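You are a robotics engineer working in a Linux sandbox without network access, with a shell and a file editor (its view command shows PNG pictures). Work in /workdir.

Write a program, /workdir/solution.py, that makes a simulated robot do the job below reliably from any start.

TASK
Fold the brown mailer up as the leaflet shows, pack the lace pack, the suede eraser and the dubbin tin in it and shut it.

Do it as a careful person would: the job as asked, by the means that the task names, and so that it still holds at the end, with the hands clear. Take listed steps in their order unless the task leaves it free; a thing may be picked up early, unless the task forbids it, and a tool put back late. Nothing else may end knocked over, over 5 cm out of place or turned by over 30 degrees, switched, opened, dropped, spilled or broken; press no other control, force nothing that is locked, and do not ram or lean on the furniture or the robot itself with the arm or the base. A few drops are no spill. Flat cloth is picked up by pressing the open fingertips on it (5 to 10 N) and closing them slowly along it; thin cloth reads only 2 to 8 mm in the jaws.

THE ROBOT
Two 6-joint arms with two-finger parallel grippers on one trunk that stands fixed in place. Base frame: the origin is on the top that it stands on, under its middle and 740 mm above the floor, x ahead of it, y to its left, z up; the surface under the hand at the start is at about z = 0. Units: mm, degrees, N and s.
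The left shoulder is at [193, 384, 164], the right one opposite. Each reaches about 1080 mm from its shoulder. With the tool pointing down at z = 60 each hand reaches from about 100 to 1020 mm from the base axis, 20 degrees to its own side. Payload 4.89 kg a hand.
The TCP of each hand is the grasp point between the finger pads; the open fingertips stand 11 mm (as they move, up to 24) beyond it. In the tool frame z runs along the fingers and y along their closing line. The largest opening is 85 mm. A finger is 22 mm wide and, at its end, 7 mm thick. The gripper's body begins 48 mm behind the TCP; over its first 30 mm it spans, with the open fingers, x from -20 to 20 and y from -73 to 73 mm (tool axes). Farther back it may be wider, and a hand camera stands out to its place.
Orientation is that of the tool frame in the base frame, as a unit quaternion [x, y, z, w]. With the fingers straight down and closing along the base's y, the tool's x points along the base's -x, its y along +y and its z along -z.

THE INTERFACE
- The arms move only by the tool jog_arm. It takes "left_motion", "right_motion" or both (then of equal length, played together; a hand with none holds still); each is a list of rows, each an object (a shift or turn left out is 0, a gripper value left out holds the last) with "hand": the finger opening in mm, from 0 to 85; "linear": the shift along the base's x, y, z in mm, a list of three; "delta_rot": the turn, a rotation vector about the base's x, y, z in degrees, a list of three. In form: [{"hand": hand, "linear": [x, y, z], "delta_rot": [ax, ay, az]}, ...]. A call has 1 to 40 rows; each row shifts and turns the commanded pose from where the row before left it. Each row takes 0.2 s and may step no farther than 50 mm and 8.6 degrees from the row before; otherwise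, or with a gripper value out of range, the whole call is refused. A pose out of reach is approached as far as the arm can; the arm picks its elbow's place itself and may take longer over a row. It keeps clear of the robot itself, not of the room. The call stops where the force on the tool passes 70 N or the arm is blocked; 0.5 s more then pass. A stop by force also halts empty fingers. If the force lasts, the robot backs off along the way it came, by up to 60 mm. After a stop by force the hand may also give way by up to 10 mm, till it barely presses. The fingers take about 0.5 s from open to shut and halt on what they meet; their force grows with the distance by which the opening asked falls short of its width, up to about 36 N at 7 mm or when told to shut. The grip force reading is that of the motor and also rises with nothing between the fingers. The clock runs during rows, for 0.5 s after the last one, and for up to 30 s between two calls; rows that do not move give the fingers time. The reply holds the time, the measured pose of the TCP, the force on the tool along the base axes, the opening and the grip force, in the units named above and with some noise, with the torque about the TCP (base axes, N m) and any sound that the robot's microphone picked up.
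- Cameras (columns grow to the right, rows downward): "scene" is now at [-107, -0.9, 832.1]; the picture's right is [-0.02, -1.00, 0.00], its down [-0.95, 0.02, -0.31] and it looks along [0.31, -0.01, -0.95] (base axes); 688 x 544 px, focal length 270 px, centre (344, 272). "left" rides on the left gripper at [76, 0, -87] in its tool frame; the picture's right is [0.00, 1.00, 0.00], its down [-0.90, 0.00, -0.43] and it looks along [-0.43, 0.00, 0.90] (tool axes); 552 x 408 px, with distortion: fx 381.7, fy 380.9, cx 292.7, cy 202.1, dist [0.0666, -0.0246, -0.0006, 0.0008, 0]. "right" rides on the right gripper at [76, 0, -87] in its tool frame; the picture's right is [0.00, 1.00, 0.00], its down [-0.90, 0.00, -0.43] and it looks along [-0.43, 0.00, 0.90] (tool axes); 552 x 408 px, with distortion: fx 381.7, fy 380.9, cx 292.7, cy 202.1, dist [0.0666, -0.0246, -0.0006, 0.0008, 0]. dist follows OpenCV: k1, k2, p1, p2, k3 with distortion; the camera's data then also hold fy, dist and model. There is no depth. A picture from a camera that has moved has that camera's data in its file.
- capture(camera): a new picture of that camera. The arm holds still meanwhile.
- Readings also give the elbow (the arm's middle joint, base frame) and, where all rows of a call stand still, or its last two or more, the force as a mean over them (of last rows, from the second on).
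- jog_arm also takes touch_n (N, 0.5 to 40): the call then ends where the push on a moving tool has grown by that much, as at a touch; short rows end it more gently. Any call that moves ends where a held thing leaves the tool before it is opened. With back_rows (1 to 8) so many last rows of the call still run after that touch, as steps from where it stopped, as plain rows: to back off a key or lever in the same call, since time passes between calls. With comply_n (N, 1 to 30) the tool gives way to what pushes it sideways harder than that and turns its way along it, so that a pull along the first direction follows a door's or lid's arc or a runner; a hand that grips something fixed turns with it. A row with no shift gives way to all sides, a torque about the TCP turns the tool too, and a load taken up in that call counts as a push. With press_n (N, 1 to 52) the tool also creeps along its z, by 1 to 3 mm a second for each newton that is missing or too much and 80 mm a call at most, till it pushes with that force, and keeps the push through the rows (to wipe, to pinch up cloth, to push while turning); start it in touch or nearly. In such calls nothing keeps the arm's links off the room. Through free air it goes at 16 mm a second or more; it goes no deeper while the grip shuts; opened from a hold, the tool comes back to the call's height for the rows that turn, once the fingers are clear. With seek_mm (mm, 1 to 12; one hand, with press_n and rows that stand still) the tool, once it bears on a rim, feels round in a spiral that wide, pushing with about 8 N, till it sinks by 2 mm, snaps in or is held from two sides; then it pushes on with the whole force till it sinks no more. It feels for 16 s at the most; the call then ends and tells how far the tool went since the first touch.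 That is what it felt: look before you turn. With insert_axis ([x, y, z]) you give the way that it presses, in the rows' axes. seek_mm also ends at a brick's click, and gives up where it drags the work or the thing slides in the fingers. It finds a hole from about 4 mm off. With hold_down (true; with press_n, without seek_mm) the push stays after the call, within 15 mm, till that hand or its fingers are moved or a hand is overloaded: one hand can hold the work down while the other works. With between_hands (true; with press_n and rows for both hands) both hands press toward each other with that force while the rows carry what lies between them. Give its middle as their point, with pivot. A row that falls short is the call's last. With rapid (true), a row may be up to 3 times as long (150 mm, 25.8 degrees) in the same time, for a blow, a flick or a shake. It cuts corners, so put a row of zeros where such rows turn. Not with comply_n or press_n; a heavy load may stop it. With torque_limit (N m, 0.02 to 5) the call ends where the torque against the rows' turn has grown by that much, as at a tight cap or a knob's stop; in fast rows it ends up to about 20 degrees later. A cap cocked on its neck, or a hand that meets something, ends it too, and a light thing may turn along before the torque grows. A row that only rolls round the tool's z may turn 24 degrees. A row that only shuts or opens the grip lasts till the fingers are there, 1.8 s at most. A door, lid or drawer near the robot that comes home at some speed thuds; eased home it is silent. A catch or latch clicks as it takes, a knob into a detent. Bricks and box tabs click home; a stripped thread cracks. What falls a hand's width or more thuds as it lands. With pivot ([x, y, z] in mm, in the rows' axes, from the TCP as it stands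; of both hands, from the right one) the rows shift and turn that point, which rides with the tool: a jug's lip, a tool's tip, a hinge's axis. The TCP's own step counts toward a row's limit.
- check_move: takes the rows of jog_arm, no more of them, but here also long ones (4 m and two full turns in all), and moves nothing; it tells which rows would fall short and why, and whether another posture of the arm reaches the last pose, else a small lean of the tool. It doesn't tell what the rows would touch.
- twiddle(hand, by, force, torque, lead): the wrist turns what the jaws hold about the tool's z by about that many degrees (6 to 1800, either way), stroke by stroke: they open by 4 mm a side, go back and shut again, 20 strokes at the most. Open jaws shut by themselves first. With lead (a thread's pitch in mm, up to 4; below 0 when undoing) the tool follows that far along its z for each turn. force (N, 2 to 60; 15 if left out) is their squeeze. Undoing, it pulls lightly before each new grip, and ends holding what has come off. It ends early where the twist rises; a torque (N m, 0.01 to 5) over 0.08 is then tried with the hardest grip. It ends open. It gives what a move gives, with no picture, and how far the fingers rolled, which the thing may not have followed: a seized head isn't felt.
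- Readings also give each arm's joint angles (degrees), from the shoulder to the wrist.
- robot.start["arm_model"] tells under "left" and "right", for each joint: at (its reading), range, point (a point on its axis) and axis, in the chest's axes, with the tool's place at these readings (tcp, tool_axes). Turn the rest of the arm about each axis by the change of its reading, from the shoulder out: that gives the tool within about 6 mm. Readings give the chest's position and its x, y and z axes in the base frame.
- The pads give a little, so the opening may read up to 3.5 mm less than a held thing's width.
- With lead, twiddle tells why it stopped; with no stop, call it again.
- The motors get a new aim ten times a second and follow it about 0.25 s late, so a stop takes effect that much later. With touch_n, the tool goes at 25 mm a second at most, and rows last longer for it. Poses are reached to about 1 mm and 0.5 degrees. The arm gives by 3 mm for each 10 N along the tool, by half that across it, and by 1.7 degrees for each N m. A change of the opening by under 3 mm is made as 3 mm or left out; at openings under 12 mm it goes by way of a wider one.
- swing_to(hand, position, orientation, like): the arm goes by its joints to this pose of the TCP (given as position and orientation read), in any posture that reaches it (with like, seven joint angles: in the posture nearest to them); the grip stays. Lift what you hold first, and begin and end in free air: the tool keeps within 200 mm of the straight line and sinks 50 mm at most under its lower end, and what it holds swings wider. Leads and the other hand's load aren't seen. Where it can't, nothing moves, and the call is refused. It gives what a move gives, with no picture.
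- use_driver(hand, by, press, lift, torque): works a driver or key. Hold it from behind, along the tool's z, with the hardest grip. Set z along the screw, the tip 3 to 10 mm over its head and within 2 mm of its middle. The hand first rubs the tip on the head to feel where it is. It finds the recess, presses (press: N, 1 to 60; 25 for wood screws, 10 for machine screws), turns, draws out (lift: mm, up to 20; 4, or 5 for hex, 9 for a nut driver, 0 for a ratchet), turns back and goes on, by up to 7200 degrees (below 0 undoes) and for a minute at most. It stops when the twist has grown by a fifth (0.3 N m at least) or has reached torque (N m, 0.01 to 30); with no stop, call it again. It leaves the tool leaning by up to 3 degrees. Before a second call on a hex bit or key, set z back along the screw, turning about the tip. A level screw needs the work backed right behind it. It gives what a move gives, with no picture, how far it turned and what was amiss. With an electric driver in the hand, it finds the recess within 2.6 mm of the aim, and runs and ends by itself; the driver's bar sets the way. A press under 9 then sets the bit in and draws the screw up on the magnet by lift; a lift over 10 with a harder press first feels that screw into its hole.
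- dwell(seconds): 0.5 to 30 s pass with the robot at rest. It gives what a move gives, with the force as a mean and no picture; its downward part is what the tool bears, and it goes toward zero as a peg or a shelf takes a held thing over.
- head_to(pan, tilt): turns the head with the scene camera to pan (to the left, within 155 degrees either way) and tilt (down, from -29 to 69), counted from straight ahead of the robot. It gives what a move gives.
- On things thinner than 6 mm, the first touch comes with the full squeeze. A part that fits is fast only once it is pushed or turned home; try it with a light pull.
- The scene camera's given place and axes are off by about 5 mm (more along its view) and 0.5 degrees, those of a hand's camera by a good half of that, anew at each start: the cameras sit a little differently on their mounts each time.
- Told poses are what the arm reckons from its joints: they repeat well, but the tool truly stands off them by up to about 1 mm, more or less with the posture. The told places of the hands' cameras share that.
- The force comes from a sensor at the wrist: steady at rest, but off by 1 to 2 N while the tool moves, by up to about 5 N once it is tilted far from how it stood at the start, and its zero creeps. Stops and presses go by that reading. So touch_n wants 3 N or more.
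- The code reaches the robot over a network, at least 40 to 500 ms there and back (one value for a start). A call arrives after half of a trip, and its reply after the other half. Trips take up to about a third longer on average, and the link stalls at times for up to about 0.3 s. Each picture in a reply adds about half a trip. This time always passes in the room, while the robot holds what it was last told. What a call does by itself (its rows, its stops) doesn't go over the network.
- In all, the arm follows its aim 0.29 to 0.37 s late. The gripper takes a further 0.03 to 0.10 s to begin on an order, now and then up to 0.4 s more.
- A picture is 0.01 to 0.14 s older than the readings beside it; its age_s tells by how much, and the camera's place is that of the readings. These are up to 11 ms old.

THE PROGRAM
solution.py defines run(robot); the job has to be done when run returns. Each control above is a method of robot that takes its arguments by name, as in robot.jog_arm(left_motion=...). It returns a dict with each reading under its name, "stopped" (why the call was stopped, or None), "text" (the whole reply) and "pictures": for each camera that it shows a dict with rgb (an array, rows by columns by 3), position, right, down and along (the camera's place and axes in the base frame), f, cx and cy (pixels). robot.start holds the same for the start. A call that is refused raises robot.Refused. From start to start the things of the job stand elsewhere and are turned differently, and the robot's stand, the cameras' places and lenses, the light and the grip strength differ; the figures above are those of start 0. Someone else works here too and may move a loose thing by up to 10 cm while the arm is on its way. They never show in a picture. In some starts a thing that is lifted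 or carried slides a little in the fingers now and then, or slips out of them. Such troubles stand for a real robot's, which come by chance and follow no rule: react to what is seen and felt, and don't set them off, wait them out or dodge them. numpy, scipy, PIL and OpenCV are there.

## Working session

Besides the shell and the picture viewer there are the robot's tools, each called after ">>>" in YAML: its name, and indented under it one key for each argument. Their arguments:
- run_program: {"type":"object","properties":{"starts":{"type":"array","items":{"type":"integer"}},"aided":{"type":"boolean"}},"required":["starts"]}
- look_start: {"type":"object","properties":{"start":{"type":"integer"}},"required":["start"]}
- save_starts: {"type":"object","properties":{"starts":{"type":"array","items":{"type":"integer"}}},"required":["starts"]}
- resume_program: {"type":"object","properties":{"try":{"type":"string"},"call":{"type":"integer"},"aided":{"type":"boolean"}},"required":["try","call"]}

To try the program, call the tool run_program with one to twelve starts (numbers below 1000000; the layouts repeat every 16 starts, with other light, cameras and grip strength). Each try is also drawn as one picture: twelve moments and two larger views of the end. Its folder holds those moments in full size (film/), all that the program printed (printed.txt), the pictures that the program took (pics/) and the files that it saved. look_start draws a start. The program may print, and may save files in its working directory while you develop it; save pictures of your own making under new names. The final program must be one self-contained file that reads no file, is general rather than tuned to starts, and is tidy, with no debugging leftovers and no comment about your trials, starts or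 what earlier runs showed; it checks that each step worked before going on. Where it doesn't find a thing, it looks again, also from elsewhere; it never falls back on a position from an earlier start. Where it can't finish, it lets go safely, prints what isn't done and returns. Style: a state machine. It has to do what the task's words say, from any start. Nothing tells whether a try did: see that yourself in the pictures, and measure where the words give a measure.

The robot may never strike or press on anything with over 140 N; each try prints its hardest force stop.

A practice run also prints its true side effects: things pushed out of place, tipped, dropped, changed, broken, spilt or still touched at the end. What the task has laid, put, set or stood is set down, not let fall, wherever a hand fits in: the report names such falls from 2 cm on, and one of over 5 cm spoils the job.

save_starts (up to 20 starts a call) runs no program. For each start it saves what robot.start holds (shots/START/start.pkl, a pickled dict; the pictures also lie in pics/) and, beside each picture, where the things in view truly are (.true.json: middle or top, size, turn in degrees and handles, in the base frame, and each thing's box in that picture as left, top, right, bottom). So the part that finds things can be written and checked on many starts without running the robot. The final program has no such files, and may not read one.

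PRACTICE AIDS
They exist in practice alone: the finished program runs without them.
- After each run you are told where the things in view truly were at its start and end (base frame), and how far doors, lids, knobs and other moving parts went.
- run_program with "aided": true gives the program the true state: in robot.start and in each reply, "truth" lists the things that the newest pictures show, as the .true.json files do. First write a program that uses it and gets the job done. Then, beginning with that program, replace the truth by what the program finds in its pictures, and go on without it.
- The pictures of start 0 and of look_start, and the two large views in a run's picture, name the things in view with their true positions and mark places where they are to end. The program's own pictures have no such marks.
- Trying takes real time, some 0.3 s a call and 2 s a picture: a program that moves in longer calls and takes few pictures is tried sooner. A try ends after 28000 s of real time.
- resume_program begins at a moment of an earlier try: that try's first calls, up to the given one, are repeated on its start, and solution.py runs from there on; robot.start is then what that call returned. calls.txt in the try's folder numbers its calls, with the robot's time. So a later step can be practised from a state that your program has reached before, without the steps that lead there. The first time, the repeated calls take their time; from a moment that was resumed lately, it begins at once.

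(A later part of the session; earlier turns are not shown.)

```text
truly, at the end (base frame, mm): brown mailer middle [289.0, 8.0, 2.0], turned -85.0 degrees; lace pack middle [188.0, 251.0, 12.0], turned -84.0 degrees; brown mailer inside top [293.0, 8.0, 3.0], turned -85.0 degrees; suede eraser middle [133.0, 243.0, 12.0], turned -79.0 degrees; dubbin tin middle [65.0, 233.0, 13.0], turned -82.0 degrees; brown mailer left wall top middle [282.0, 93.0, 77.0], turned to 89.6 degrees (shut 90.0, open 0.0); orange t-shirt middle [351.0, 300.0, 30.0], its own corners (two of the hem, then the upper outer ends) [[274.0, 321.0, 2.0], [340.0, 271.0, 4.0], [339.0, 214.0, 1.0], [296.0, 389.0, 1.0]], the middle of its top edge [450.0, 275.0, 9.0], 18% lying open; brown mailer lid middle [342.0, 12.0, 127.0], turned to 0.3 degrees (shut 90.0, open 0.0); brown mailer right lid wing middle [350.0, -92.0, 125.0], turned to 0.7 degrees (shut 90.0, open 0.0); brown mailer left back ear middle [311.0, 95.0, 38.0], turned to 89.4 degrees (shut 90.0, open 0.0); brown mailer left outer wall middle [281.0, 96.0, 39.0], turned to 89.6 degrees (shut 90.0, open 0.0); brown mailer left inner wall middle [282.0, 89.0, 40.0], turned to 89.9 degrees (shut 90.0, open 0.0); brown mailer left front ear middle [253.0, 90.0, 38.0], turned to 89.5 degrees (shut 90.0, open 0.0); yellow t-shirt middle [317.0, -507.0, 30.0], its own corners (two of the hem, then the upper outer ends) [[283.0, -579.0, 2.0], [343.0, -523.0, 4.0], [399.0, -533.0, 1.0], [220.0, -545.0, 1.0]], the middle of its top edge [359.0, -414.0, 9.0], 18% lying open; brown mailer back wall middle [341.0, 12.0, 39.0], turned to 89.4 degrees (shut 90.0, open 0.0); brown mailer right wall top middle [297.0, -77.0, 77.0], turned to 90.6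 degrees (shut 90.0, open 0.0)
truly, parts that move: brown mailer left lid wing turns from 90 (shut) to 0 (open) degrees: 0 at the start, 0 to 0 on the way, -0 at the end; brown mailer tuck flap turns from 90 (shut) to 0 (open) degrees: -0 at the start, -0.6 to 2.7 on the way, 0.5 at the end; brown mailer lid turns from 90 (shut) to 0 (open) degrees: -0 at the start, -0.2 to 8.9 on the way, 0.3 at the end; door turns from 0 (shut) to 100 (open) degrees: 0 at the start, 0 to 0 on the way, 0 at the end; brown mailer left back ear turns from 90 (shut) to 0 (open) degrees: 0 at the start, -29.6 to 130.3 on the way, 89.4 at the end; brown mailer back wall turns from 90 (shut) to 0 (open) degrees: -0 at the start, -0 to 149.7 on the way, 89.4 at the end; brown mailer right lid wing turns from 90 (shut) to 0 (open) degrees: 0 at the start, 0 to 1 on the way, 0.7 at the end; brown mailer left outer wall turns from 90 (shut) to 0 (open) degrees: -0 at the start, -0.2 to 90.3 on the way, 89.6 at the end
[0] ! layout 5 {('squeeze', -1): 2}
[122] Trying to raise the front wall: the edge of the card is not there.
[272] Trying to lock the left wall: the tab did not click.

start 150: the program ran to its end; ended at 949 s after 405 calls; force stops 0; side effects: none; picture: runs/058_start150/film.png
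truly, at the start (base frame, mm): brown mailer middle [167.0, -70.0, 2.0], turned -126.0 degrees; lace pack middle [173.0, 254.0, 12.0], turned -86.0 degrees; brown mailer inside top [171.0, -73.0, 3.0], turned -126.0 degrees; suede eraser middle [117.0, 248.0, 12.0], turned -81.0 degrees; dubbin tin middle [50.0, 241.0, 13.0], turned -84.0 degrees; mailer leaflet middle [570.0, -106.0, 133.0], turned -105.0 degrees; brown mailer left lid wing middle [371.0, -87.0, 2.0], turned to 0.0 degrees (shut 90.0, open 0.0); brown mailer left back ear middle [301.0, -34.0, 2.0], turned to 0.0 degrees (shut 90.0, open 0.0); brown mailer left inner wall middle [288.0, 98.0, 2.0], turned to 0.0 degrees (shut 90.0, open 0.0); brown mailer left wall top middle [264.0, 65.0, 2.0], turned to 0.0 degrees (shut 90.0, open 0.0); brown mailer left outer wall middle [241.0, 32.0, 2.0], turned to -0.0 degrees (shut 90.0, open 0.0); orange t-shirt middle [351.0, 300.0, 30.0], its own corners (two of the hem, then the upper outer ends) [[274.0, 321.0, 2.0], [340.0, 271.0, 4.0], [339.0, 214.0, 1.0], [296.0, 389.0, 1.0]], the middle of its top edge [450.0, 275.0, 9.0], 18% lying open; brown mailer lid middle [311.0, -173.0, 2.0], turned to -0.0 degrees (shut 90.0, open 0.0); brown mailer tuck flap middle [379.0, -222.0, 2.0], turned to -0.0 degrees (shut 90.0, open 0.0); brown mailer back wall middle [240.0, -122.0, 2.0], turned to -0.0 degrees (shut 90.0, open 0.0); brown mailer left front ear middle [159.0, 68.0, 2.0], turned to -0.0 degrees (shut 90.0, open 0.0)
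truly, at the end (base frame, mm): brown mailer middle [295.0, 7.0, 2.0], turned -85.0 degrees; lace pack middle [173.0, 254.0, 12.0], turned -86.0 degrees; brown mailer inside top [299.0, 7.0, 3.0], turned -85.0 degrees; suede eraser middle [117.0, 248.0, 12.0], turned -81.0 degrees; dubbin tin middle [50.0, 241.0, 13.0], turned -84.0 degrees; brown mailer left lid wing middle [340.0, 115.0, 125.0], turned to -0.1 degrees (shut 90.0, open 0.0); brown mailer tuck flap middle [348.0, 11.0, 210.0], turned to 1.1 degrees (shut 90.0, open 0.0); brown mailer left wall top middle [288.0, 92.0, 77.0], turned to 87.0 degrees (shut 90.0, open 0.0); orange t-shirt middle [351.0, 300.0, 30.0], its own corners (two of the hem, then the upper outer ends) [[274.0, 321.0, 2.0], [340.0, 271.0, 4.0], [339.0, 214.0, 1.0], [296.0, 389.0, 1.0]], the middle of its top edge [450.0, 275.0, 9.0], 18% lying open; brown mailer lid middle [348.0, 11.0, 126.0], turned to -0.0 degrees (shut 90.0, open 0.0); brown mailer right lid wing middle [356.0, -93.0, 125.0], turned to -0.1 degrees (shut 90.0, open 0.0); brown mailer left outer wall middle [288.0, 95.0, 39.0], turned to 89.6 degrees (shut 90.0, open 0.0); brown mailer left inner wall middle [289.0, 88.0, 40.0], turned to 92.5 degrees (shut 90.0, open 0.0); brown mailer left front ear middle [260.0, 89.0, 37.0], turned to 89.5 degrees (shut 90.0, open 0.0); yellow t-shirt middle [317.0, -507.0, 30.0], its own corners (two of the hem, then the upper outer ends) [[283.0, -579.0, 2.0], [343.0, -523.0, 4.0], [399.0, -533.0, 1.0], [220.0, -545.0, 1.0]], the middle of its top edge [359.0, -414.0, 9.0], 18% lying open; brown mailer right wall top middle [302.0, -78.0, 77.0], turned to 89.1 degrees (shut 90.0, open 0.0)
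truly, parts that move: brown mailer left lid wing turns from 90 (shut) to 0 (open) degrees: 0 at the start, -0.1 to 0 on the way, -0.1 at the end; brown mailer left back ear turns from 90 (shut) to 0 (open) degrees: 0 at the start, -29.3 to 127.3 on the way, 89.4 at the end; brown mailer left inner wall turns from 90 (shut) to 0 (open) degrees: 0 at the start, -0.1 to 109.5 on the way, 92.5 at the end; brown mailer left wall top turns from 90 (shut) to 0 (open) degrees: 0 at the start, -0.1 to 94.4 on the way, 87 at the end; brown mailer left outer wall turns from 90 (shut) to 0 (open) degrees: -0 at the start, -0.2 to 90.3 on the way, 89.6 at the end; brown mailer lid turns from 90 (shut) to 0 (open) degrees: -0 at the start, -1.1 to 8.6 on the way, -0 at the end; brown mailer tuck flap turns from 90 (shut) to 0 (open) degrees: -0 at the start, -0.4 to 2.9 on the way, 1.1 at the end; brown mailer back wall turns from 90 (shut) to 0 (open) degrees: -0 at the start, -0 to 149.6 on the way, 89.3 at the end
[0] ! layout 6 {('squeeze', 1): 3}
[371] Trying to lock the right wall: the tab did not click.

start 157: the program ran to its end; ended at 935 s after 389 calls; force stops 2, the hardest at 102 N; side effects: none; picture: runs/058_start157/film.png
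truly, at the start (base frame, mm): brown mailer middle [145.0, -105.0, 2.0], turned -70.0 degrees; suede eraser middle [139.0, 240.0, 12.0], turned -81.0 degrees; dubbin tin middle [72.0, 233.0, 13.0], turned -84.0 degrees; door lever middle [664.0, 661.0, 281.0], turned to -0.0 degrees (shut 0.0, open 40.0); mailer leaflet middle [546.0, -118.0, 133.0], turned -82.0 degrees; brown mailer tuck flap middle [389.0, -16.0, 2.0], turned to -0.0 degrees (shut 90.0, open 0.0); brown mailer lid middle [311.0, -45.0, 2.0], turned to -0.0 degrees (shut 90.0, open 0.0); brown mailer left lid wing middle [273.0, 53.0, 2.0], turned to 0.0 degrees (shut 90.0, open 0.0); brown mailer right lid wing middle [346.0, -143.0, 2.0], turned to 0.0 degrees (shut 90.0, open 0.0); brown mailer back wall middle [229.0, -75.0, 2.0], turned to -0.0 degrees (shut 90.0, open 0.0); orange t-shirt middle [351.0, 300.0, 30.0], its own corners (two of the hem, then the upper outer ends) [[274.0, 321.0, 2.0], [340.0, 271.0, 4.0], [339.0, 214.0, 1.0], [296.0, 389.0, 1.0]], the middle of its top edge [450.0, 275.0, 9.0], 18% lying open; brown mailer left back ear middle [190.0, 26.0, 2.0], turned to 0.0 degrees (shut 90.0, open 0.0); brown mailer right back ear middle [264.0, -176.0, 2.0], turned to 0.0 degrees (shut 90.0, open 0.0); door middle [664.0, 950.0, 259.0], turned to 0.0 degrees (shut 0.0, open 100.0)
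truly, at the end (base frame, mm): brown mailer middle [204.0, -56.0, 2.0], turned -106.0 degrees; brown mailer inside top [207.0, -57.0, 4.0], turned -106.0 degrees; suede eraser middle [139.0, 240.0, 12.0], turned -81.0 degrees; dubbin tin middle [72.0, 233.0, 13.0], turned -84.0 degrees; orange t-shirt middle [351.0, 300.0, 30.0], its own corners (two of the hem, then the upper outer ends) [[274.0, 321.0, 2.0], [340.0, 271.0, 4.0], [339.0, 214.0, 1.0], [296.0, 389.0, 1.0]], the middle of its top edge [450.0, 275.0, 9.0], 18% lying open; brown mailer left inner wall middle [242.0, 83.0, 91.0], turned to 68.0 degrees (shut 90.0, open 0.0); brown mailer tuck flap middle [378.0, -105.0, 123.0], turned to 5.7 degrees (shut 90.0, open 0.0); brown mailer right lid wing middle [320.0, -197.0, 44.0], turned to -6.2 degrees (shut 90.0, open 0.0); brown mailer left wall top middle [244.0, 87.0, 53.0], turned to -7.2 degrees (shut 90.0, open 0.0); yellow t-shirt middle [317.0, -507.0, 30.0], its own corners (two of the hem, then the upper outer ends) [[283.0, -579.0, 2.0], [343.0, -523.0, 4.0], [399.0, -533.0, 1.0], [220.0, -545.0, 1.0]], the middle of its top edge [359.0, -414.0, 9.0], 18% lying open; brown mailer right back ear middle [261.0, -176.0, 19.0], turned to 47.5 degrees (shut 90.0, open 0.0); brown mailer left outer wall middle [235.0, 57.0, 27.0], turned to 40.6 degrees (shut 90.0, open 0.0); brown mailer lid middle [346.0, -96.0, 47.0], turned to 65.1 degrees (shut 90.0, open 0.0); brown mailer left back ear middle [315.0, 16.0, 19.0], turned to 49.8 degrees (shut 90.0, open 0.0); brown mailer left front ear middle [194.0, 41.0, 41.0], turned to 75.7 degrees (shut 90.0, open 0.0); brown mailer right inner wall middle [147.0, -255.0, 4.0], turned to 1.1 degrees (shut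 90.0, open 0.0)
truly, parts that move: door lever turns from 0 (shut) to 40 (open) degrees: -0 at the start, -0 to -0 on the way, -0 at the end; brown mailer tuck flap turns from 90 (shut) to 0 (open) degrees: -0 at the start, -3.5 to 18.6 on the way, 5.7 at the end; brown mailer lid turns from 90 (shut) to 0 (open) degrees: -0 at the start, -1 to 139 on the way, 65.1 at the end; brown mailer left lid wing turns from 90 (shut) to 0 (open) degrees: 0 at the start, -15.9 to 0.1 on the way, -6.1 at the end; brown mailer right lid wing turns from 90 (shut) to 0 (open) degrees: 0 at the start, -15.3 to 0 on the way, -6.2 at the end; brown mailer back wall turns from 90 (shut) to 0 (open) degrees: -0 at the start, -48 to 149.9 on the way, -1.3 at the end; brown mailer left back ear turns from 90 (shut) to 0 (open) degrees: 0 at the start, -30.4 to 129.9 on the way, 49.8 at the end; brown mailer right back ear turns from 90 (shut) to 0 (open) degrees: 0 at the start, -30.4 to 128.3 on the way, 47.5 at the end
[0] ! layout 13 {('squeeze', -1): 2}
[321] Trying to lock the left wall: the tab did not click.
[348] Trying to lock the left wall: the tab did not click.
[374] Trying to lock the left wall: the tab did not click.
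[380] ! [380] stop: stopped in row 17 (right hand): the force on the tool passed its limit
[380] Trying to lock the left wall: the right arm stopped in row 17 (right hand): the force on the tool passed its limit at 102 N (the readings are from after the stop); the commanded pose is now the measured one.
[384] ! [384] stop: stopped in row 17 (right hand): the force on the tool passed its limit
[384] Trying to lock the left wall: the right arm stopped in row 17 (right hand): the force on the tool passed its limit at 86 N (the readings are from after the stop); the commanded pose is now the measured one.
[386] ! [386] stop: stopped in row 2 (right hand): the arm was blocked (hand on something 
[386] Trying to lock the left wall: the right arm stopped in row 2 (right hand): the arm was blocked (hand on something outside); the commanded pose is now the measured one.
[388] Stopping: 5 tries to lock the left wall were not enough.
[388] Not done: lock the left wall, tuck the right back ear in, start the right wall, lock the right wall.

start 155: the program ran to its end; ended at 822 s after 364 calls; force stops 2, the hardest at 74 N; side effects: none; picture: runs/058_start155/film.png
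truly, at the start (base frame, mm): brown mailer middle [130.0, -126.0, 2.0], turned -83.0 degrees; lace pack middle [156.0, 244.0, 12.0], turned -106.0 degrees; suede eraser middle [102.0, 258.0, 12.0], turned -101.0 degrees; dubbin tin middle [36.0, 274.0, 13.0], turned -104.0 degrees; mailer leaflet middle [532.0, -146.0, 133.0], turned -90.0 degrees; door lever middle [664.0, 661.0, 281.0], turned to -0.0 degrees (shut 0.0, open 40.0); orange t-shirt middle [351.0, 300.0, 30.0], its own corners (two of the hem, then the upper outer ends) [[274.0, 321.0, 2.0], [340.0, 271.0, 4.0], [339.0, 214.0, 1.0], [296.0, 389.0, 1.0]], the middle of its top edge [450.0, 275.0, 9.0], 18% lying open; brown mailer tuck flap middle [388.0, -94.0, 2.0], turned to -0.0 degrees (shut 90.0, open 0.0); brown mailer lid middle [305.0, -104.0, 2.0], turned to -0.0 degrees (shut 90.0, open 0.0); brown mailer right lid wing middle [317.0, -208.0, 2.0], turned to 0.0 degrees (shut 90.0, open 0.0); brown mailer left back ear middle [203.0, -8.0, 2.0], turned to 0.0 degrees (shut 90.0, open 0.0); brown mailer back wall middle [218.0, -115.0, 2.0], turned to -0.0 degrees (shut 90.0, open 0.0)
truly, at the end (base frame, mm): brown mailer middle [261.0, -224.0, 5.0], turned -96.0 degrees; lace pack middle [156.0, 244.0, 12.0], turned -106.0 degrees; brown mailer inside top [265.0, -224.0, 6.0], turned -96.0 degrees; suede eraser middle [102.0, 258.0, 12.0], turned -101.0 degrees; dubbin tin middle [36.0, 274.0, 13.0], turned -104.0 degrees; brown mailer tuck flap middle [318.0, -222.0, 204.0], turned to -11.8 degrees (shut 90.0, open 0.0); brown mailer right lid wing middle [320.0, -331.0, 125.0], turned to 0.0 degrees (shut 90.0, open 0.0); brown mailer lid middle [331.0, -227.0, 122.0], turned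 to 38.4 degrees (shut 90.0, open 0.0); brown mailer right back ear middle [298.0, -321.0, 50.0], turned to 65.0 degrees (shut 90.0, open 0.0); orange t-shirt middle [351.0, 300.0, 30.0], its own corners (two of the hem, then the upper outer ends) [[274.0, 321.0, 2.0], [340.0, 271.0, 4.0], [339.0, 214.0, 1.0], [296.0, 389.0, 1.0]], the middle of its top edge [450.0, 275.0, 9.0], 18% lying open; brown mailer left lid wing middle [342.0, -123.0, 117.0], turned to 0.0 degrees (shut 90.0, open 0.0); brown mailer back wall middle [328.0, -229.0, 39.0], turned to 65.9 degrees (shut 90.0, open 0.0); brown mailer right front ear middle [214.0, -303.0, 49.0], turned to 88.5 degrees (shut 90.0, open 0.0); brown mailer right outer wall middle [248.0, -349.0, 12.0], turned to 3.8 degrees (shut 90.0, open 0.0); brown mailer right wall top middle [244.0, -389.0, 17.0], turned to 2.6 degrees (shut 90.0, open 0.0); brown mailer right inner wall middle [240.0, -428.0, 24.0], turned to 2.3 degrees (shut 90.0, open 0.0)
truly, parts that move: door lever turns from 0 (shut) to 40 (open) degrees: -0 at the start, -0 to -0 on the way, -0 at the end; brown mailer tuck flap turns from 90 (shut) to 0 (open) degrees: -0 at the start, -28 to 2.9 on the way, -11.8 at the end; brown mailer lid turns from 90 (shut) to 0 (open) degrees: -0 at the start, -0.5 to 67.3 on the way, 38.4 at the end; brown mailer right lid wing turns from 90 (shut) to 0 (open) degrees: 0 at the start, 0 to 0 on the way, 0 at the end; brown mailer left back ear turns from 90 (shut) to 0 (open) degrees: 0 at the start, -30.1 to 127.9 on the way, 67.9 at the end; brown mailer back wall turns from 90 (shut) to 0 (open) degrees: -0 at the start, -0 to 149.9 on the way, 65.9 at the end; brown mailer right back ear turns from 90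 (shut) to 0 (open) degrees: 0 at the start, -30.1 to 129.4 on the way, 65 at the end; brown mailer left outer wall turns from 90 (shut) to 0 (open) degrees: -0 at the start, -0.2 to 90.3 on the way, 31 at the end
[0] ! layout 11 {('squeeze', -1): 0}
[121] ! [121] stop: stopped in row 1 (right hand): the force on the tool passed its limit 
[121] Trying to raise the front wall: the left arm stopped in row 1 (right hand): the force on the tool passed its limit at 70 N (the readings are from after the stop); the commanded pose is now the measured one.
[260] Trying to lock the left wall: the tab did not click.
[279] ! [279] stop: stopped in row 23 (left hand): the force on the tool passed its limit 
[279] Trying to lock the left wall: the left arm stopped in row 23 (left hand): the force on the tool passed its limit at 74 N (the readings are from after the stop); the commanded pose is now the measured one.
[312] Trying to lock the left wall: the tab did not click.
[341] Trying to lock the left wall: the tab did not click.
[352] Trying to fold the left ears in: the right arm cannot reach [ 204. -267.   42.].
[359] Trying to fold the left ears in: the right arm cannot reach [ 205. -264.   42.].
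[363] Stopping: 3 tries to fold the left ears in were not enough.
[363] Not done: fold the left ears in, lock the left wall, tuck the right back ear in, start the right wall, lock the right wall.

start 138: the program ran to its end; ended at 808 s after 310 calls; force stops 0; side effects: kit box left inner is still touched; picture: runs/058_start138/film.png
truly, at the start (base frame, mm): brown mailer middle [101.0, -147.0, 2.0], turned -99.0 degrees; lace pack middle [164.0, 253.0, 12.0], turned -97.0 degrees; brown mailer inside top [105.0, -148.0, 3.0], turned -99.0 degrees; suede eraser middle [109.0, 258.0, 12.0], turned -92.0 degrees; dubbin tin middle [41.0, 264.0, 13.0], turned -95.0 degrees; door lever middle [664.0, 661.0, 281.0], turned to -0.0 degrees (shut 0.0, open 40.0); mailer leaflet middle [597.0, -6.0, 133.0], turned -84.0 degrees; orange t-shirt middle [351.0, 300.0, 30.0], its own corners (two of the hem, then the upper outer ends) [[274.0, 321.0, 2.0], [340.0, 271.0, 4.0], [339.0, 214.0, 1.0], [296.0, 389.0, 1.0]], the middle of its top edge [450.0, 275.0, 9.0], 18% lying open; brown mailer left lid wing middle [291.0, -73.0, 2.0], turned to 0.0 degrees (shut 90.0, open 0.0); brown mailer left back ear middle [205.0, -55.0, 2.0], turned to 0.0 degrees (shut 90.0, open 0.0); brown mailer tuck flap middle [358.0, -189.0, 2.0], turned to -0.0 degrees (shut 90.0, open 0.0); brown mailer left inner wall middle [134.0, 57.0, 2.0], turned to 0.0 degrees (shut 90.0, open 0.0); brown mailer lid middle [275.0, -176.0, 2.0], turned to -0.0 degrees (shut 90.0, open 0.0); brown mailer left wall top middle [128.0, 17.0, 2.0], turned to 0.0 degrees (shut 90.0, open 0.0); brown mailer left outer wall middle [121.0, -23.0, 2.0], turned to -0.0 degrees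 (shut 90.0, open 0.0); brown mailer back wall middle [189.0, -162.0, 2.0], turned to -0.0 degrees (shut 90.0, open 0.0)
truly, at the end (base frame, mm): brown mailer middle [303.0, 129.0, 144.0], turned -125.0 degrees; lace pack middle [164.0, 253.0, 12.0], turned -97.0 degrees; brown mailer inside top [303.0, 126.0, 147.0], turned -125.0 degrees; suede eraser middle [109.0, 258.0, 12.0], turned -92.0 degrees; dubbin tin middle [41.0, 264.0, 13.0], turned -95.0 degrees; brown mailer left inner wall middle [357.0, 222.0, 316.0], turned to 42.7 degrees (shut 90.0, open 0.0); brown mailer left wall top middle [360.0, 208.0, 280.0], turned to -14.0 degrees (shut 90.0, open 0.0); brown mailer left outer wall middle [345.0, 188.0, 247.0], turned to -0.4 degrees (shut 90.0, open 0.0); brown mailer left front ear middle [288.0, 191.0, 219.0], turned to 90.5 degrees (shut 90.0, open 0.0); brown mailer left back ear middle [351.0, 96.0, 265.0], turned to 52.2 degrees (shut 90.0, open 0.0); brown mailer front wall middle [253.0, 171.0, 141.0], turned to 87.1 degrees (shut 90.0, open 0.0); brown mailer left lid wing middle [382.0, 27.0, 298.0], turned to -12.6 degrees (shut 90.0, open 0.0); brown mailer back wall middle [334.0, 52.0, 176.0], turned to -4.7 degrees (shut 90.0, open 0.0); brown mailer tuck flap middle [330.0, -91.0, 260.0], turned to -1.8 degrees (shut 90.0, open 0.0); brown mailer lid middle [341.0, -21.0, 215.0], turned to 33.6 degrees (shut 90.0, open 0.0); orange t-shirt middle [351.0, 300.0, 30.0], its own corners (two of the hem, then the upper outer ends) [[274.0, 321.0, 2.0], [340.0, 271.0, 4.0], [339.0, 214.0, 1.0], [296.0, 389.0, 1.0]], the middle of its top edge [450.0, 275.0, 9.0], 18% lying open
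truly, parts that move: door lever turns from 0 (shut) to 40 (open) degrees: -0 at the start, -0 to -0 on the way, -0 at the end; brown mailer left lid wing turns from 90 (shut) to 0 (open) degrees: 0 at the start, -22.9 to 8.3 on the way, -12.6 at the end; brown mailer left back ear turns from 90 (shut) to 0 (open) degrees: 0 at the start, -32.8 to 128.4 on the way, 52.2 at the end; brown mailer tuck flap turns from 90 (shut) to 0 (open) degrees: -0 at the start, -12.9 to 7.3 on the way, -1.8 at the end; brown mailer left inner wall turns from 90 (shut) to 0 (open) degrees: 0 at the start, -0.1 to 120.9 on the way, 42.7 at the end; brown mailer lid turns from 90 (shut) to 0 (open) degrees: -0 at the start, -0.8 to 139.6 on the way, 33.6 at the end; brown mailer left wall top turns from 90 (shut) to 0 (open) degrees: 0 at the start, -25.1 to 94.8 on the way, -14 at the end; brown mailer left outer wall turns from 90 (shut) to 0 (open) degrees: -0 at the start, -37.1 to 90.3 on the way, -0.4 at the end
[0] ! layout 10 {('squeeze', -1): 0}
[272] Trying to lock the left wall: the tab did not click.
[299] Trying to lock the left wall: the tab did not click.
[309] Stopping: the mailer does not look as it should.
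[309] Not done: lock the left wall, tuck the right back ear in, start the right wall, lock the right wall.

start 143: the program ran to its end; ended at 1028 s after 416 calls; force stops 0; side effects: none; picture: runs/058_start143/film.png
truly, at the start (base frame, mm): brown mailer middle [165.0, -76.0, 2.0], turned -104.0 degrees; lace pack middle [183.0, 271.0, 12.0], turned -88.0 degrees; brown mailer inside top [169.0, -77.0, 3.0], turned -104.0 degrees; suede eraser middle [127.0, 267.0, 12.0], turned -83.0 degrees; dubbin tin middle [59.0, 262.0, 13.0], turned -86.0 degrees; mailer leaflet middle [562.0, -31.0, 133.0], turned -86.0 degrees; door lever middle [664.0, 661.0, 281.0], turned to -0.0 degrees (shut 0.0, open 40.0); brown mailer left lid wing middle [361.0, -18.0, 2.0], turned to 0.0 degrees (shut 90.0, open 0.0); brown mailer tuck flap middle [417.0, -140.0, 2.0], turned to -0.0 degrees (shut 90.0, open 0.0); brown mailer lid middle [336.0, -120.0, 2.0], turned to -0.0 degrees (shut 90.0, open 0.0); brown mailer left back ear middle [277.0, 7.0, 2.0], turned to 0.0 degrees (shut 90.0, open 0.0); orange t-shirt middle [351.0, 300.0, 30.0], its own corners (two of the hem, then the upper outer ends) [[274.0, 321.0, 2.0], [340.0, 271.0, 4.0], [339.0, 214.0, 1.0], [296.0, 389.0, 1.0]], the middle of its top edge [450.0, 275.0, 9.0], 18% lying open; brown mailer back wall middle [252.0, -98.0, 2.0], turned to -0.0 degrees (shut 90.0, open 0.0); door middle [664.0, 950.0, 259.0], turned to 0.0 degrees (shut 0.0, open 100.0); brown mailer right lid wing middle [309.0, -221.0, 2.0], turned to 0.0 degrees (shut 90.0, open 0.0); brown mailer left wall top middle [207.0, 86.0, 2.0], turned to 0.0 degrees (shut 90.0, open 0.0)
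truly, at the end (base frame, mm): brown mailer middle [294.0, 9.0, 2.0], turned -85.0 degrees; lace pack middle [183.0, 271.0, 12.0], turned -88.0 degrees; brown mailer inside top [298.0, 10.0, 3.0], turned -85.0 degrees; suede eraser middle [127.0, 267.0, 12.0], turned -83.0 degrees; brown mailer left lid wing middle [339.0, 118.0, 125.0], turned to -0.1 degrees (shut 90.0, open 0.0); brown mailer tuck flap middle [348.0, 14.0, 210.0], turned to 1.1 degrees (shut 90.0, open 0.0); brown mailer left wall top middle [287.0, 94.0, 77.0], turned to 88.9 degrees (shut 90.0, open 0.0); orange t-shirt middle [351.0, 300.0, 30.0], its own corners (two of the hem, then the upper outer ends) [[274.0, 321.0, 2.0], [340.0, 271.0, 4.0], [339.0, 214.0, 1.0], [296.0, 389.0, 1.0]], the middle of its top edge [450.0, 275.0, 9.0], 18% lying open; brown mailer lid middle [347.0, 14.0, 126.0], turned to -0.4 degrees (shut 90.0, open 0.0); brown mailer right lid wing middle [356.0, -91.0, 125.0], turned to -0.1 degrees (shut 90.0, open 0.0); brown mailer left outer wall middle [287.0, 98.0, 39.0], turned to 89.6 degrees (shut 90.0, open 0.0); brown mailer left inner wall middle [288.0, 90.0, 40.0], turned to 90.5 degrees (shut 90.0, open 0.0); brown mailer left front ear middle [259.0, 92.0, 38.0], turned to 89.5 degrees (shut 90.0, open 0.0); yellow t-shirt middle [317.0, -507.0, 30.0], its own corners (two of the hem, then the upper outer ends) [[283.0, -579.0, 2.0], [343.0, -523.0, 4.0], [399.0, -533.0, 1.0], [220.0, -545.0, 1.0]], the middle of its top edge [359.0, -414.0, 9.0], 18% lying open; brown mailer back wall middle [346.0, 13.0, 39.0], turned to 89.3 degrees (shut 90.0, open 0.0); brown mailer right wall top middle [301.0, -76.0, 77.0], turned to 89.5 degrees (shut 90.0, open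 0.0)
truly, parts that move: door lever turns from 0 (shut) to 40 (open) degrees: -0 at the start, -0 to -0 on the way, -0 at the end; brown mailer left lid wing turns from 90 (shut) to 0 (open) degrees: 0 at the start, -0.1 to 0 on the way, -0.1 at the end; brown mailer tuck flap turns from 90 (shut) to 0 (open) degrees: -0 at the start, -0.6 to 4.6 on the way, 1.1 at the end; brown mailer lid turns from 90 (shut) to 0 (open) degrees: -0 at the start, -0.9 to 9.6 on the way, -0.4 at the end; brown mailer left back ear turns from 90 (shut) to 0 (open) degrees: 0 at the start, -29.7 to 128.6 on the way, 89.4 at the end; brown mailer back wall turns from 90 (shut) to 0 (open) degrees: -0 at the start, -0 to 149.7 on the way, 89.3 at the end; door turns from 0 (shut) to 100 (open) degrees: 0 at the start, 0 to 0 on the way, 0 at the end; brown mailer right lid wing turns from 90 (shut) to 0 (open) degrees: 0 at the start, -0.1 to 0 on the way, -0.1 at the end
[0] ! layout 15 {('squeeze', 1): 3}
[158] Trying to raise the front wall: the edge of the card is not there.
[381] Trying to lock the right wall: the tab did not click.
```

```bash
cd /workdir; cut -c1-200 runs/058_start142/log.txt | head -24; echo; for s in 148 146; do echo == $s; awk '/start the left wall/{f=1} f' runs/058_start$s/log.txt | cut -c1-170 | head -56; done
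```

```text
! layout 14 {('squeeze', -1): 2}
[15] 25s find the mailer: (148,-129,-128) e[ 0.5 -0.7  0.5] ag0.92
    mount [-1.22, -0.31, -0.61, 0.15, 0.07, -0.14] /workdir/runs/058_start142
  [31] stop: stopped in row 3 (right hand): the held thing left the tool; the comma
[35] 77s lift the lid off the table: (148,-126,-128) e[0.1 0.  0.5] ag0.86 BW=12/13
[42] 98s make room round the mailer: (197,-118,-131) e[-0.4  1.1  0.1] ag0.94
[49] 114s make room round the mailer: (207,-116,-131) e[0.5 0.4 0.5] ag0.92 BW=15/16
Trying to make room round the mailer: the right arm cannot reach [ 318. -344.   37.].
[65] 147s make room round the mailer: (206,-115,-132) e[0.1 0.6 0.4] ag0.92
Trying to make room round the mailer: the right arm cannot reach [ 317. -344.   37.].
[79] 178s make room round the mailer: (206,-115,-132) e[-0.3  0.8  0.3] ag0.93
Trying to make room round the mailer: the right arm cannot reach [ 316. -344.   37.].
[94] 210s make room round the mailer: (205,-115,-132) e[-0.6  0.7  0.2] ag0.93
Trying to make room round the mailer: the right arm cannot reach [ 316. -345.   36.].
[109] 242s make room round the mailer: (205,-115,-132) e[0.1 0.8 0. ] ag0.93
Trying to make room round the mailer: the right arm cannot reach [ 315. -345.   35.].
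[125] 275s make room round the mailer: (205,-115,-132) e[0.3 1.  0. ] ag0.94
Trying to make room round the mailer: the right arm cannot reach [ 315. -345.   34.].
[142] 309s make room round the mailer: (205,-115,-132) e[0.2 0.8 0. ] ag0.91
Trying to make room round the mailer: the right arm cannot reach [ 315. -345.   34.].
[156] 340s make room round the mailer: (205,-115,-132) e[0.  0.9 0. ] ag0.93
Trying to make room round the mailer: the right arm cannot reach [ 315. -346.   33.].
[171] 372s make room round the mailer: (205,-116,-132) e[0.  0.5 0. ] ag0.92
Stopping: 10 tries to make room round the mailer were not enough.

== 148
[239] 521s start the left wall: (297,-85,-93) e[ 0.5 -0.2  0.3] ag0.96 BW=71/71 LOW=23
      [240] r[ 36.3 120.5 207.6] F[ 0.4  0.4 -0.1] o85.2 box[-0.2 -0.5  2. ]-0.3 t0 BW=70.6 L=0.4 LLW=-0.0
      [241] r[ 34.6 116.4 195.6] F[0.4 0.  0. ] o2.8 box[-0.2 -0.5  2. ]-0.3 t0 BW=71.0 L=0.4 LLW=-0.0
      [242] r[ 35.   52.1 206.7] F[-0.1  0.9  1.9] o2.8 box[-0.2 -0.5  2. ]-0.3 t0 BW=88.3 L=2.3 LLW=-0.0
      [243] l[-263.8  -17.     3.8] F[0.2 0.4 0.5] o0.0 box[-0.2 -0.5  2. ]-0.3 t0 L=2.3 LLW=-0.0 LOW=10.5 LWT=0.7 LIW=0.4
      [244] l[-72.2 -15.2  74.2] F[0.6 1.3 1.8] o81.6 box[ 1.9 -1.4  2. ]-0.3 t0 BW=87.6 L=3.2 LLW=-0.0 LOW=90.3 LWT=41.6 LIW=14.5
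      [245] l[-74.2 -15.5  32. ] F[1.2 0.9 1.5] o32.4 box[ 0.8 -0.5  2. ]-0.3 t0 BW=88.4 L=1.9 LLW=-0.0 LOW=90.0 LWT=96.0 LIW=61.9
  [246] stop: stopped in row 4 (left hand): the held thing left the tool; the comman
      [246] l[-76.3 -15.5  21.2] F[-0.   0.3  0.6] o25.6 box[ 1.8 -0.4  2. ]-0.3 t0 BW=88.6 L=1.6 LLW=-0.0 LOW=89.4 LWT=92.7 LIW=71.0
      [247] l[-76.3 -15.5  20.8] F[0.2 0.1 0.1] o25.6 box[ 1.8 -0.4  2. ]-0.3 t0 BW=88.6 L=1.6 LLW=-0.0 LOW=89.3 LWT=92.7 LIW=70.9
      [248] l[-78.9 -16.   21.7] F[0.5 0.5 0.2] o20.8 box[ 0.9 -1.5  2. ]-0.3 t0 BW=88.6 L=1.3 LLW=-0.0 LOW=89.2 LWT=82.5 LIW=85.9
      [249] l[-79.1 -16.5  21.4] F[ 1.6  0.9 -0.4] o22.4 box[-0.1 -1.5  2. ]-0.3 t0 BW=88.5 L=1.3 LLW=-0.0 LOW=89.2 LWT=85.5 LIW=81.5
      [250] l[-85.4 -12.2  99.9] F[0.6 0.1 0.3] o0.0 box[  0.4 -11.5   7. ]-0.3 t5 BW=91.1 L=0.4 LLW=0.3 LOW=89.3 LWT=69.2 LIW=44.6
      [251] l[-84.6 -12.   79.8] F[0.1 0.7 1.1] o0.0 box[  0.3 -10.5   2. ]-0.3 t0 BW=85.8 L=0.7 LLW=0.3 LOW=50.1 LWT=63.7 LIW=52.8
      [252] l[-83.8 -11.5  77.9] F[-0.2 -0.4 15.4] o0.0 box[  1.3 -10.5   2. ]-0.3 t0 BW=85.9 L=0.6 LLW=0.3 LOW=50.3 LWT=62.3 LIW=54.4
      [253] l[-84.9 -12.4  91.7] F[-0.1  0.3 -0.2] o0.0 box[  1.3 -10.5   2. ]-0.3 t0 BW=85.9 L=0.7 LLW=0.3 LOW=50.1 LWT=57.1 LIW=47.8
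      [254] l[-85.1 -12.7 285.2] F[0.4 0.2 0.1] o0.0 box[  1.3 -10.5   2. ]-0.3 t0 BW=85.9 L=0.8 LLW=0.3 LIW=44.5
      [255] l[-328.    37.6  285. ] F[-0.   0.5  0.1] o0.0 box[  0.3 -10.5   2. ]-0.3 t0 BW=85.8 L=0.9 LLW=0.3 LIW=44.5
      [256] l[-327.2   38.5  289.5] F[-0.2  0.5 -0.6] o0.0 box[  1.3 -10.5   2. ]-0.3 t0 BW=85.8 L=0.9 LLW=0.3 LIW=44.5
Trying to lock the left wall: the tab did not click.
[261] 576s lock the left wall: (286,-86,-92) e[ 0.1 -0.5  0.7] ag0.91 BW=82/81 LBE=67/78 LOW=46 LWT=91 LIW=90/44
      [262] r[ 37.3  81.4 216.6] F[ 0.5  0.1 -0.1] o85.2 box[-0.5 -0.1  2. ]-0.7 t0 BW=81.2 L=1.1 LLW=0.3 LIW=44.3
      [263] r[ 35.4  79.4 203.9] F[-0.6 -0.1 -0.3] o2.8 box[-0.4 -1.1  2. ]0.3 t0 BW=81.1 L=0.9 LLW=0.3 LIW=44.3
      [264] r[ 35.2  52.2 206. ] F[-0.3  0.2 -0.9] o2.8 box[-1.2 -7.2  2. ]-0.7 t0 BW=85.1 L=3.8 LLW=0.3 LIW=44.2
      [265] l[-97.7 -16.6  99.8] F[0.9 1.3 0. ] o85.2 box[-0.2 -7.1  2. ]-0.7 t0 BW=85.2 L=3.6 LLW=0.3 LOW=37.2 LIW=44.2
      [266] l[-74.9 -15.   36.8] F[-1.3  3.2  9.4] o77.2 box[ 0.8 -7.1  2. ]0.3 t0 BW=86.0 L=2.8 LLW=0.3 LOW=72.8 LIW=116.1
      [267] l[-75.9 -15.2  24. ] F[-0.7  2.2  7.2] o78.0 box[ 0.8 -7.1  2. ]0.3 t0 BW=85.9 L=2.8 LLW=0.3 LOW=71.8 LIW=116.0
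      [268] l[-79.7 -15.5  22.6] F[-2.7  1.9  3.7] o78.0 box[ 0.8 -7.1  2. ]0.3 t0 BW=85.9 L=2.8 LLW=0.3 LOW=69.4 LIW=113.5
      [269] l[-81.9 -16.   21.3] F[0.6 0.9 0.3] o76.8 box[ 1.8 -7.1  2. ]0.3 t0 BW=85.8 L=2.7 LLW=0.3 LOW=67.4 LIW=113.5
      [270] l[-83.4 -15.8  21.2] F[ 1.2 -0.5 -0.2] o76.8 box[ 0.8 -7.1  2. ]0.3 t0 BW=85.7 L=2.7 LLW=0.3 LOW=67.0 LIW=113.5
      [271] l[-83.9 -16.1  21.2] F[2.6 1.7 2.3] o76.8 box[-0.2 -8.1  2. ]0.3 t0 BW=85.7 L=2.6 LLW=0.3 LOW=66.8 LIW=113.5
      [272] l[-84.1 -15.8  21.1] F[ 2.2 -2.2  5.4] o77.2 box[-0.2 -8.1  2. ]0.3 t0 BW=85.7 L=2.6 LLW=0.3 LOW=66.8 LIW=113.5
      [273] l[-84.3 -15.8  21.1] F[2.2 0.4 9.9] o77.2 box[-0.2 -7.1  2. ]0.3 t0 BW=85.7 L=2.6 LLW=0.3 LOW=66.7 LIW=113.5
      [274] l[-84.4 -15.8  21. ] F[ 1.7 -0.  12.6] o77.2 box[-0.2 -7.1  2. ]0.3 t0 BW=85.8 L=2.6 LLW=0.3 LOW=66.7 LIW=113.5
      [275] l[-84.5 -15.9  21.1] F[ 1.1  0.  -0.4] o77.2 box[-0.2 -8.1  2. ]0.3 t0 BW=85.8 L=2.4 LLW=0.3 LOW=66.7 LIW=113.5
      [276] l[-87.4 -13.1  97.4] F[-7.1 -1.8 -7. ] o76.4 box[-37.4 -26.6  44. ]-1.7 t18 BW=67.7 L=41.9 LLW=0.3 LOW=80.9 LIW=100.1
      [277] l[-85.1 -12.3  71.6] F[-0.8  0.6  1.7] o76.0 box[-26.6 -22.2  24. ]-0.7 t13 BW=81.0 L=20.1 LLW=0.3 LOW=78.8 LIW=87.3
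      [278] l[-86.3 -13.7  88.8] F[-3.8 -1.1 -7. ] o76.4 box[-32.5 -24.4  38. ]-1.7 t16 BW=70.7 L=36.7 LLW=0.3 LOW=79.7 LIW=86.9
      [279] l[-84.8 -12.7 289.9] F[ 0.8 -1.3 -4.9] o76.0 box[-53.1 -34.3 192. ]-10.7 t47 BW=-26.2 L=135.4 LLW=-21.8 LOW=42.1 LIW=87.1
  [280] stop: stopped in row 5 (left hand): the held thing left the tool; the comman
      [280] l[-178.4   12.4  290.1] F[0.3 0.5 0.4] o0.0 box[-98.3 -55.1 126. ]0.3 t45 BW=23.4 L=76.0 LLW=-12.8 LOW=31.8 LIW=53.1
      [281] l[-328.8   50.   289.8] F[0.5 0.  0.1] o0.0 box[-98.3 -55.1 126. ]0.3 t45 BW=23.3 L=76.0 LLW=-12.8 LOW=32.7 LIW=53.5
Trying to lock the left wall: the tab did not click.
  [282] heard: thud
[287] 631s lock the left wall: (239,-5,-101) e[-0.9 -0.5  0.8] ag0.68 BW=37 L=0/64 TF=0/-7 LOW=29/33 LWT=-23/-2 LIW=85/54 LLW=0/-13 RBE=66/48 RLW=-1/-6
! [288] stop: stopped in row 17 (right hand): the arm was blocked; the commanded pos
      [288] r[ 40.1 248.3 153. ] F[ 1.3  0.2 -1.3] o84.8 box[-0.7  0.8  2. ]-0.8 t0 BW=5.7 L=64.2 LLW=-12.7 LWT=-2.5 LIW=53.7
Trying to lock the left wall: the right arm stopped in row 17 (right hand): the arm was blocked; the commanded pose is now the measured one.
[292] 642s lock the left wall: (239,-6,-101) e[-0.7 -2.3  0.7] ag0.72 BW=30 LWT=-26/-2 LIW=82/54
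! [293] stop: stopped in row 17 (right hand): the force on the tool passed its limit
      [293] r[ 44.2 291.3 212.1] F[ 0.9 -0.8  0.7] o84.8 box[-2.4  0.2  2. ]-0.7 t0 BW=5.7 L=64.2 LLW=-12.7 LWT=-2.5 LIW=53.7
Trying to lock the left wall: the right arm stopped in row 17 (right hand): the force on the tool passed its limit at 70 N (the readings are from after the stop); the com
[297] 652s lock the left wall: (240,-7,-101) e[-0.4 -2.6  0.7] ag0.71
! [298] stop: stopped in row 18 (right hand): the force on the tool passed its limit
      [298] r[ 45.1 289.8 200.1] F[ 0.6 -0.1 -0.4] o84.8 box[-2.7 -0.2  2. ]-0.7 t0 BW=5.7 L=64.2 LLW=-12.7 LWT=-2.5 LIW=53.7
Trying to lock the left wall: the right arm stopped in row 18 (right hand): the force on the tool passed its limit at 70 N (the readings are from after the stop); the com
== 146
[292] 741s start the left wall: (295,-85,-93) e[ 0.   0.5 -0.3] ag0.97 BW=72/72 LOW=23
      [293] r[ 36.8 118.5 208. ] F[ 1.   0.9 -0.5] o85.3 box[0.5 0.  2. ]0.3 t0 BW=71.8 L=0.5 LLW=-0.0
      [294] r[ 34.8 114.5 195.7] F[ 1.4  0.6 -0.5] o2.8 box[0.5 0.  2. ]0.3 t0 BW=71.8 L=0.2 LLW=-0.0
      [295] r[ 34.3  51.2 206.1] F[ 0.7  0.5 -0.2] o2.8 box[-0.2 -5.   2. ]-0.7 t0 BW=86.8 L=2.6 LLW=-0.0
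      [296] l[-264.7  -16.4    4.5] F[ 0.5 -0.8  0.2] o0.0 box[-0.2 -5.   2. ]-0.7 t0 L=2.6 LLW=-0.0 LOW=13.8 LWT=0.6 LIW=0.3
      [297] l[-72.1 -15.6  73.7] F[-1.  -1.6  1.4] o81.6 box[  1.2 -12.    2. ]0.3 t0 BW=84.3 L=3.5 LLW=-0.0 LOW=90.3 LWT=43.8 LIW=13.4
      [298] l[-74.  -15.5  31.4] F[ 0.5 -1.   2. ] o30.8 box[  0.2 -12.    2. ]0.3 t0 BW=84.6 L=2.6 LLW=-0.0 LOW=90.2 LWT=95.0 LIW=63.6
      [299] l[-74.8 -15.3  20.8] F[-3.  -2.6  3.8] o25.2 box[  2.2 -11.9   2. ]0.3 t1 BW=84.8 L=2.6 LLW=-0.0 LOW=90.1 LWT=89.6 LIW=74.8
      [300] l[-85.5 -12.9  97.5] F[-3.2 -2.8 -5.4] o13.2 box[ -4.  -43.3  40. ]-0.7 t29 BW=91.0 L=19.1 LLW=-0.0 LOW=90.3 LWT=80.3 LIW=87.4
      [301] l[-84.5 -10.9  78.4] F[-0.5 -0.5 -0.4] o11.6 box[ -0.8 -28.1  19. ]-0.7 t16 BW=91.0 L=9.4 LLW=-0.0 LOW=90.3 LWT=72.2 LIW=100.3
      [302] l[-83.1 -11.8  70.1] F[-1.7 -3.7 11.5] o10.8 box[  0.8 -22.   11. ]0.3 t10 BW=90.0 L=5.1 LLW=0.0 LOW=90.3 LWT=69.7 LIW=105.2
      [303] l[-83.8 -10.9  64.9] F[ 1.  -0.   1.9] o32.3 box[ -0.9 -10.1   2. ]-0.7 t0 BW=84.0 L=5.1 LLW=0.0 LOW=85.1 LWT=57.6 LIW=72.0
      [304] l[-84.5 -11.3  84.9] F[ 0.7 -0.7 -0.1] o32.3 box[  0.1 -10.    2. ]-0.7 t0 BW=83.6 L=5.8 LLW=0.0 LOW=56.4 LWT=52.5 LIW=59.4
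      [305] l[-84.4 -11.4 284.7] F[ 0.5 -0.9  0.3] o32.3 box[  0.1 -10.    2. ]-0.7 t0 BW=83.5 L=5.8 LLW=0.0 LIW=59.0
      [306] l[-329.3   36.5  284.2] F[ 1.  -1.  -0.2] o0.0 box[  0.1 -10.    2. ]-0.7 t0 BW=83.5 L=5.8 LLW=0.0 LIW=59.0
      [307] l[-327.8   35.9  290.5] F[ 0.6 -0.6  0.1] o0.0 box[  0.1 -10.    2. ]-0.7 t0 BW=83.5 L=5.8 LLW=0.0 LIW=59.0
Trying to lock the left wall: the tab did not click.
[313] 800s lock the left wall: (285,-84,-94) e[0.4 1.2 0. ] ag0.94 BW=84/84 L=5/6 LBE=67/81 LOW=48 LWT=91/52 LIW=90/59
      [314] r[ 37.   71.9 218.1] F[ 1.  -0.   0.4] o84.8 box[ 1.2 -0.3  2. ]-0.0 t0 BW=83.5 L=5.8 LLW=0.0 LIW=59.0
      [315] r[ 35.3  70.7 205.3] F[1.4 0.6 0.5] o2.8 box[ 0.3 -1.4  2. ]-0.0 t0 BW=80.8 L=5.9 LLW=0.0 LIW=58.9
      [316] r[ 34.7  51.7 205.9] F[ 1.   0.4 -0.1] o2.8 box[-0.3 -7.4  2. ]-0.0 t0 BW=83.2 L=7.6 LLW=0.0 LIW=58.8
      [317] l[-97.5 -16.2 100.3] F[ 0.8 -1.2  0.6] o85.3 box[-0.3 -7.4  2. ]-0.0 t0 BW=83.2 L=7.5 LLW=0.0 LOW=41.4 LWT=51.5 LIW=58.7
! [318] stop: stopped in row 24 (left hand): the force on the tool passed its limit 
      [318] l[-63.5 -13.3  64.5] F[-0.9  0.   2.1] o70.8 box[-0.5 -4.4  2. ]-0.0 t0 BW=91.3 L=-4.6 LLW=-1.1 LOW=82.8 LWT=15.2 LIW=97.4
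Trying to lock the left wall: the left arm stopped in row 24 (left hand): the force on the tool passed its limit at 72 N (the readings are from after the stop); the comma
[331] 848s lock the left wall: (285,-84,-94) e[ -21.6 -331.8   78. ] ag0.10 BW=84/61 L=5/-0 LBE=67/84 LOW=48/41 LWT=91/2 LIW=90/98
Stopping: the mailer does not look as it should.
Not done: lock the left wall, tuck the right back ear in, start the right wall, lock the right wall.
```

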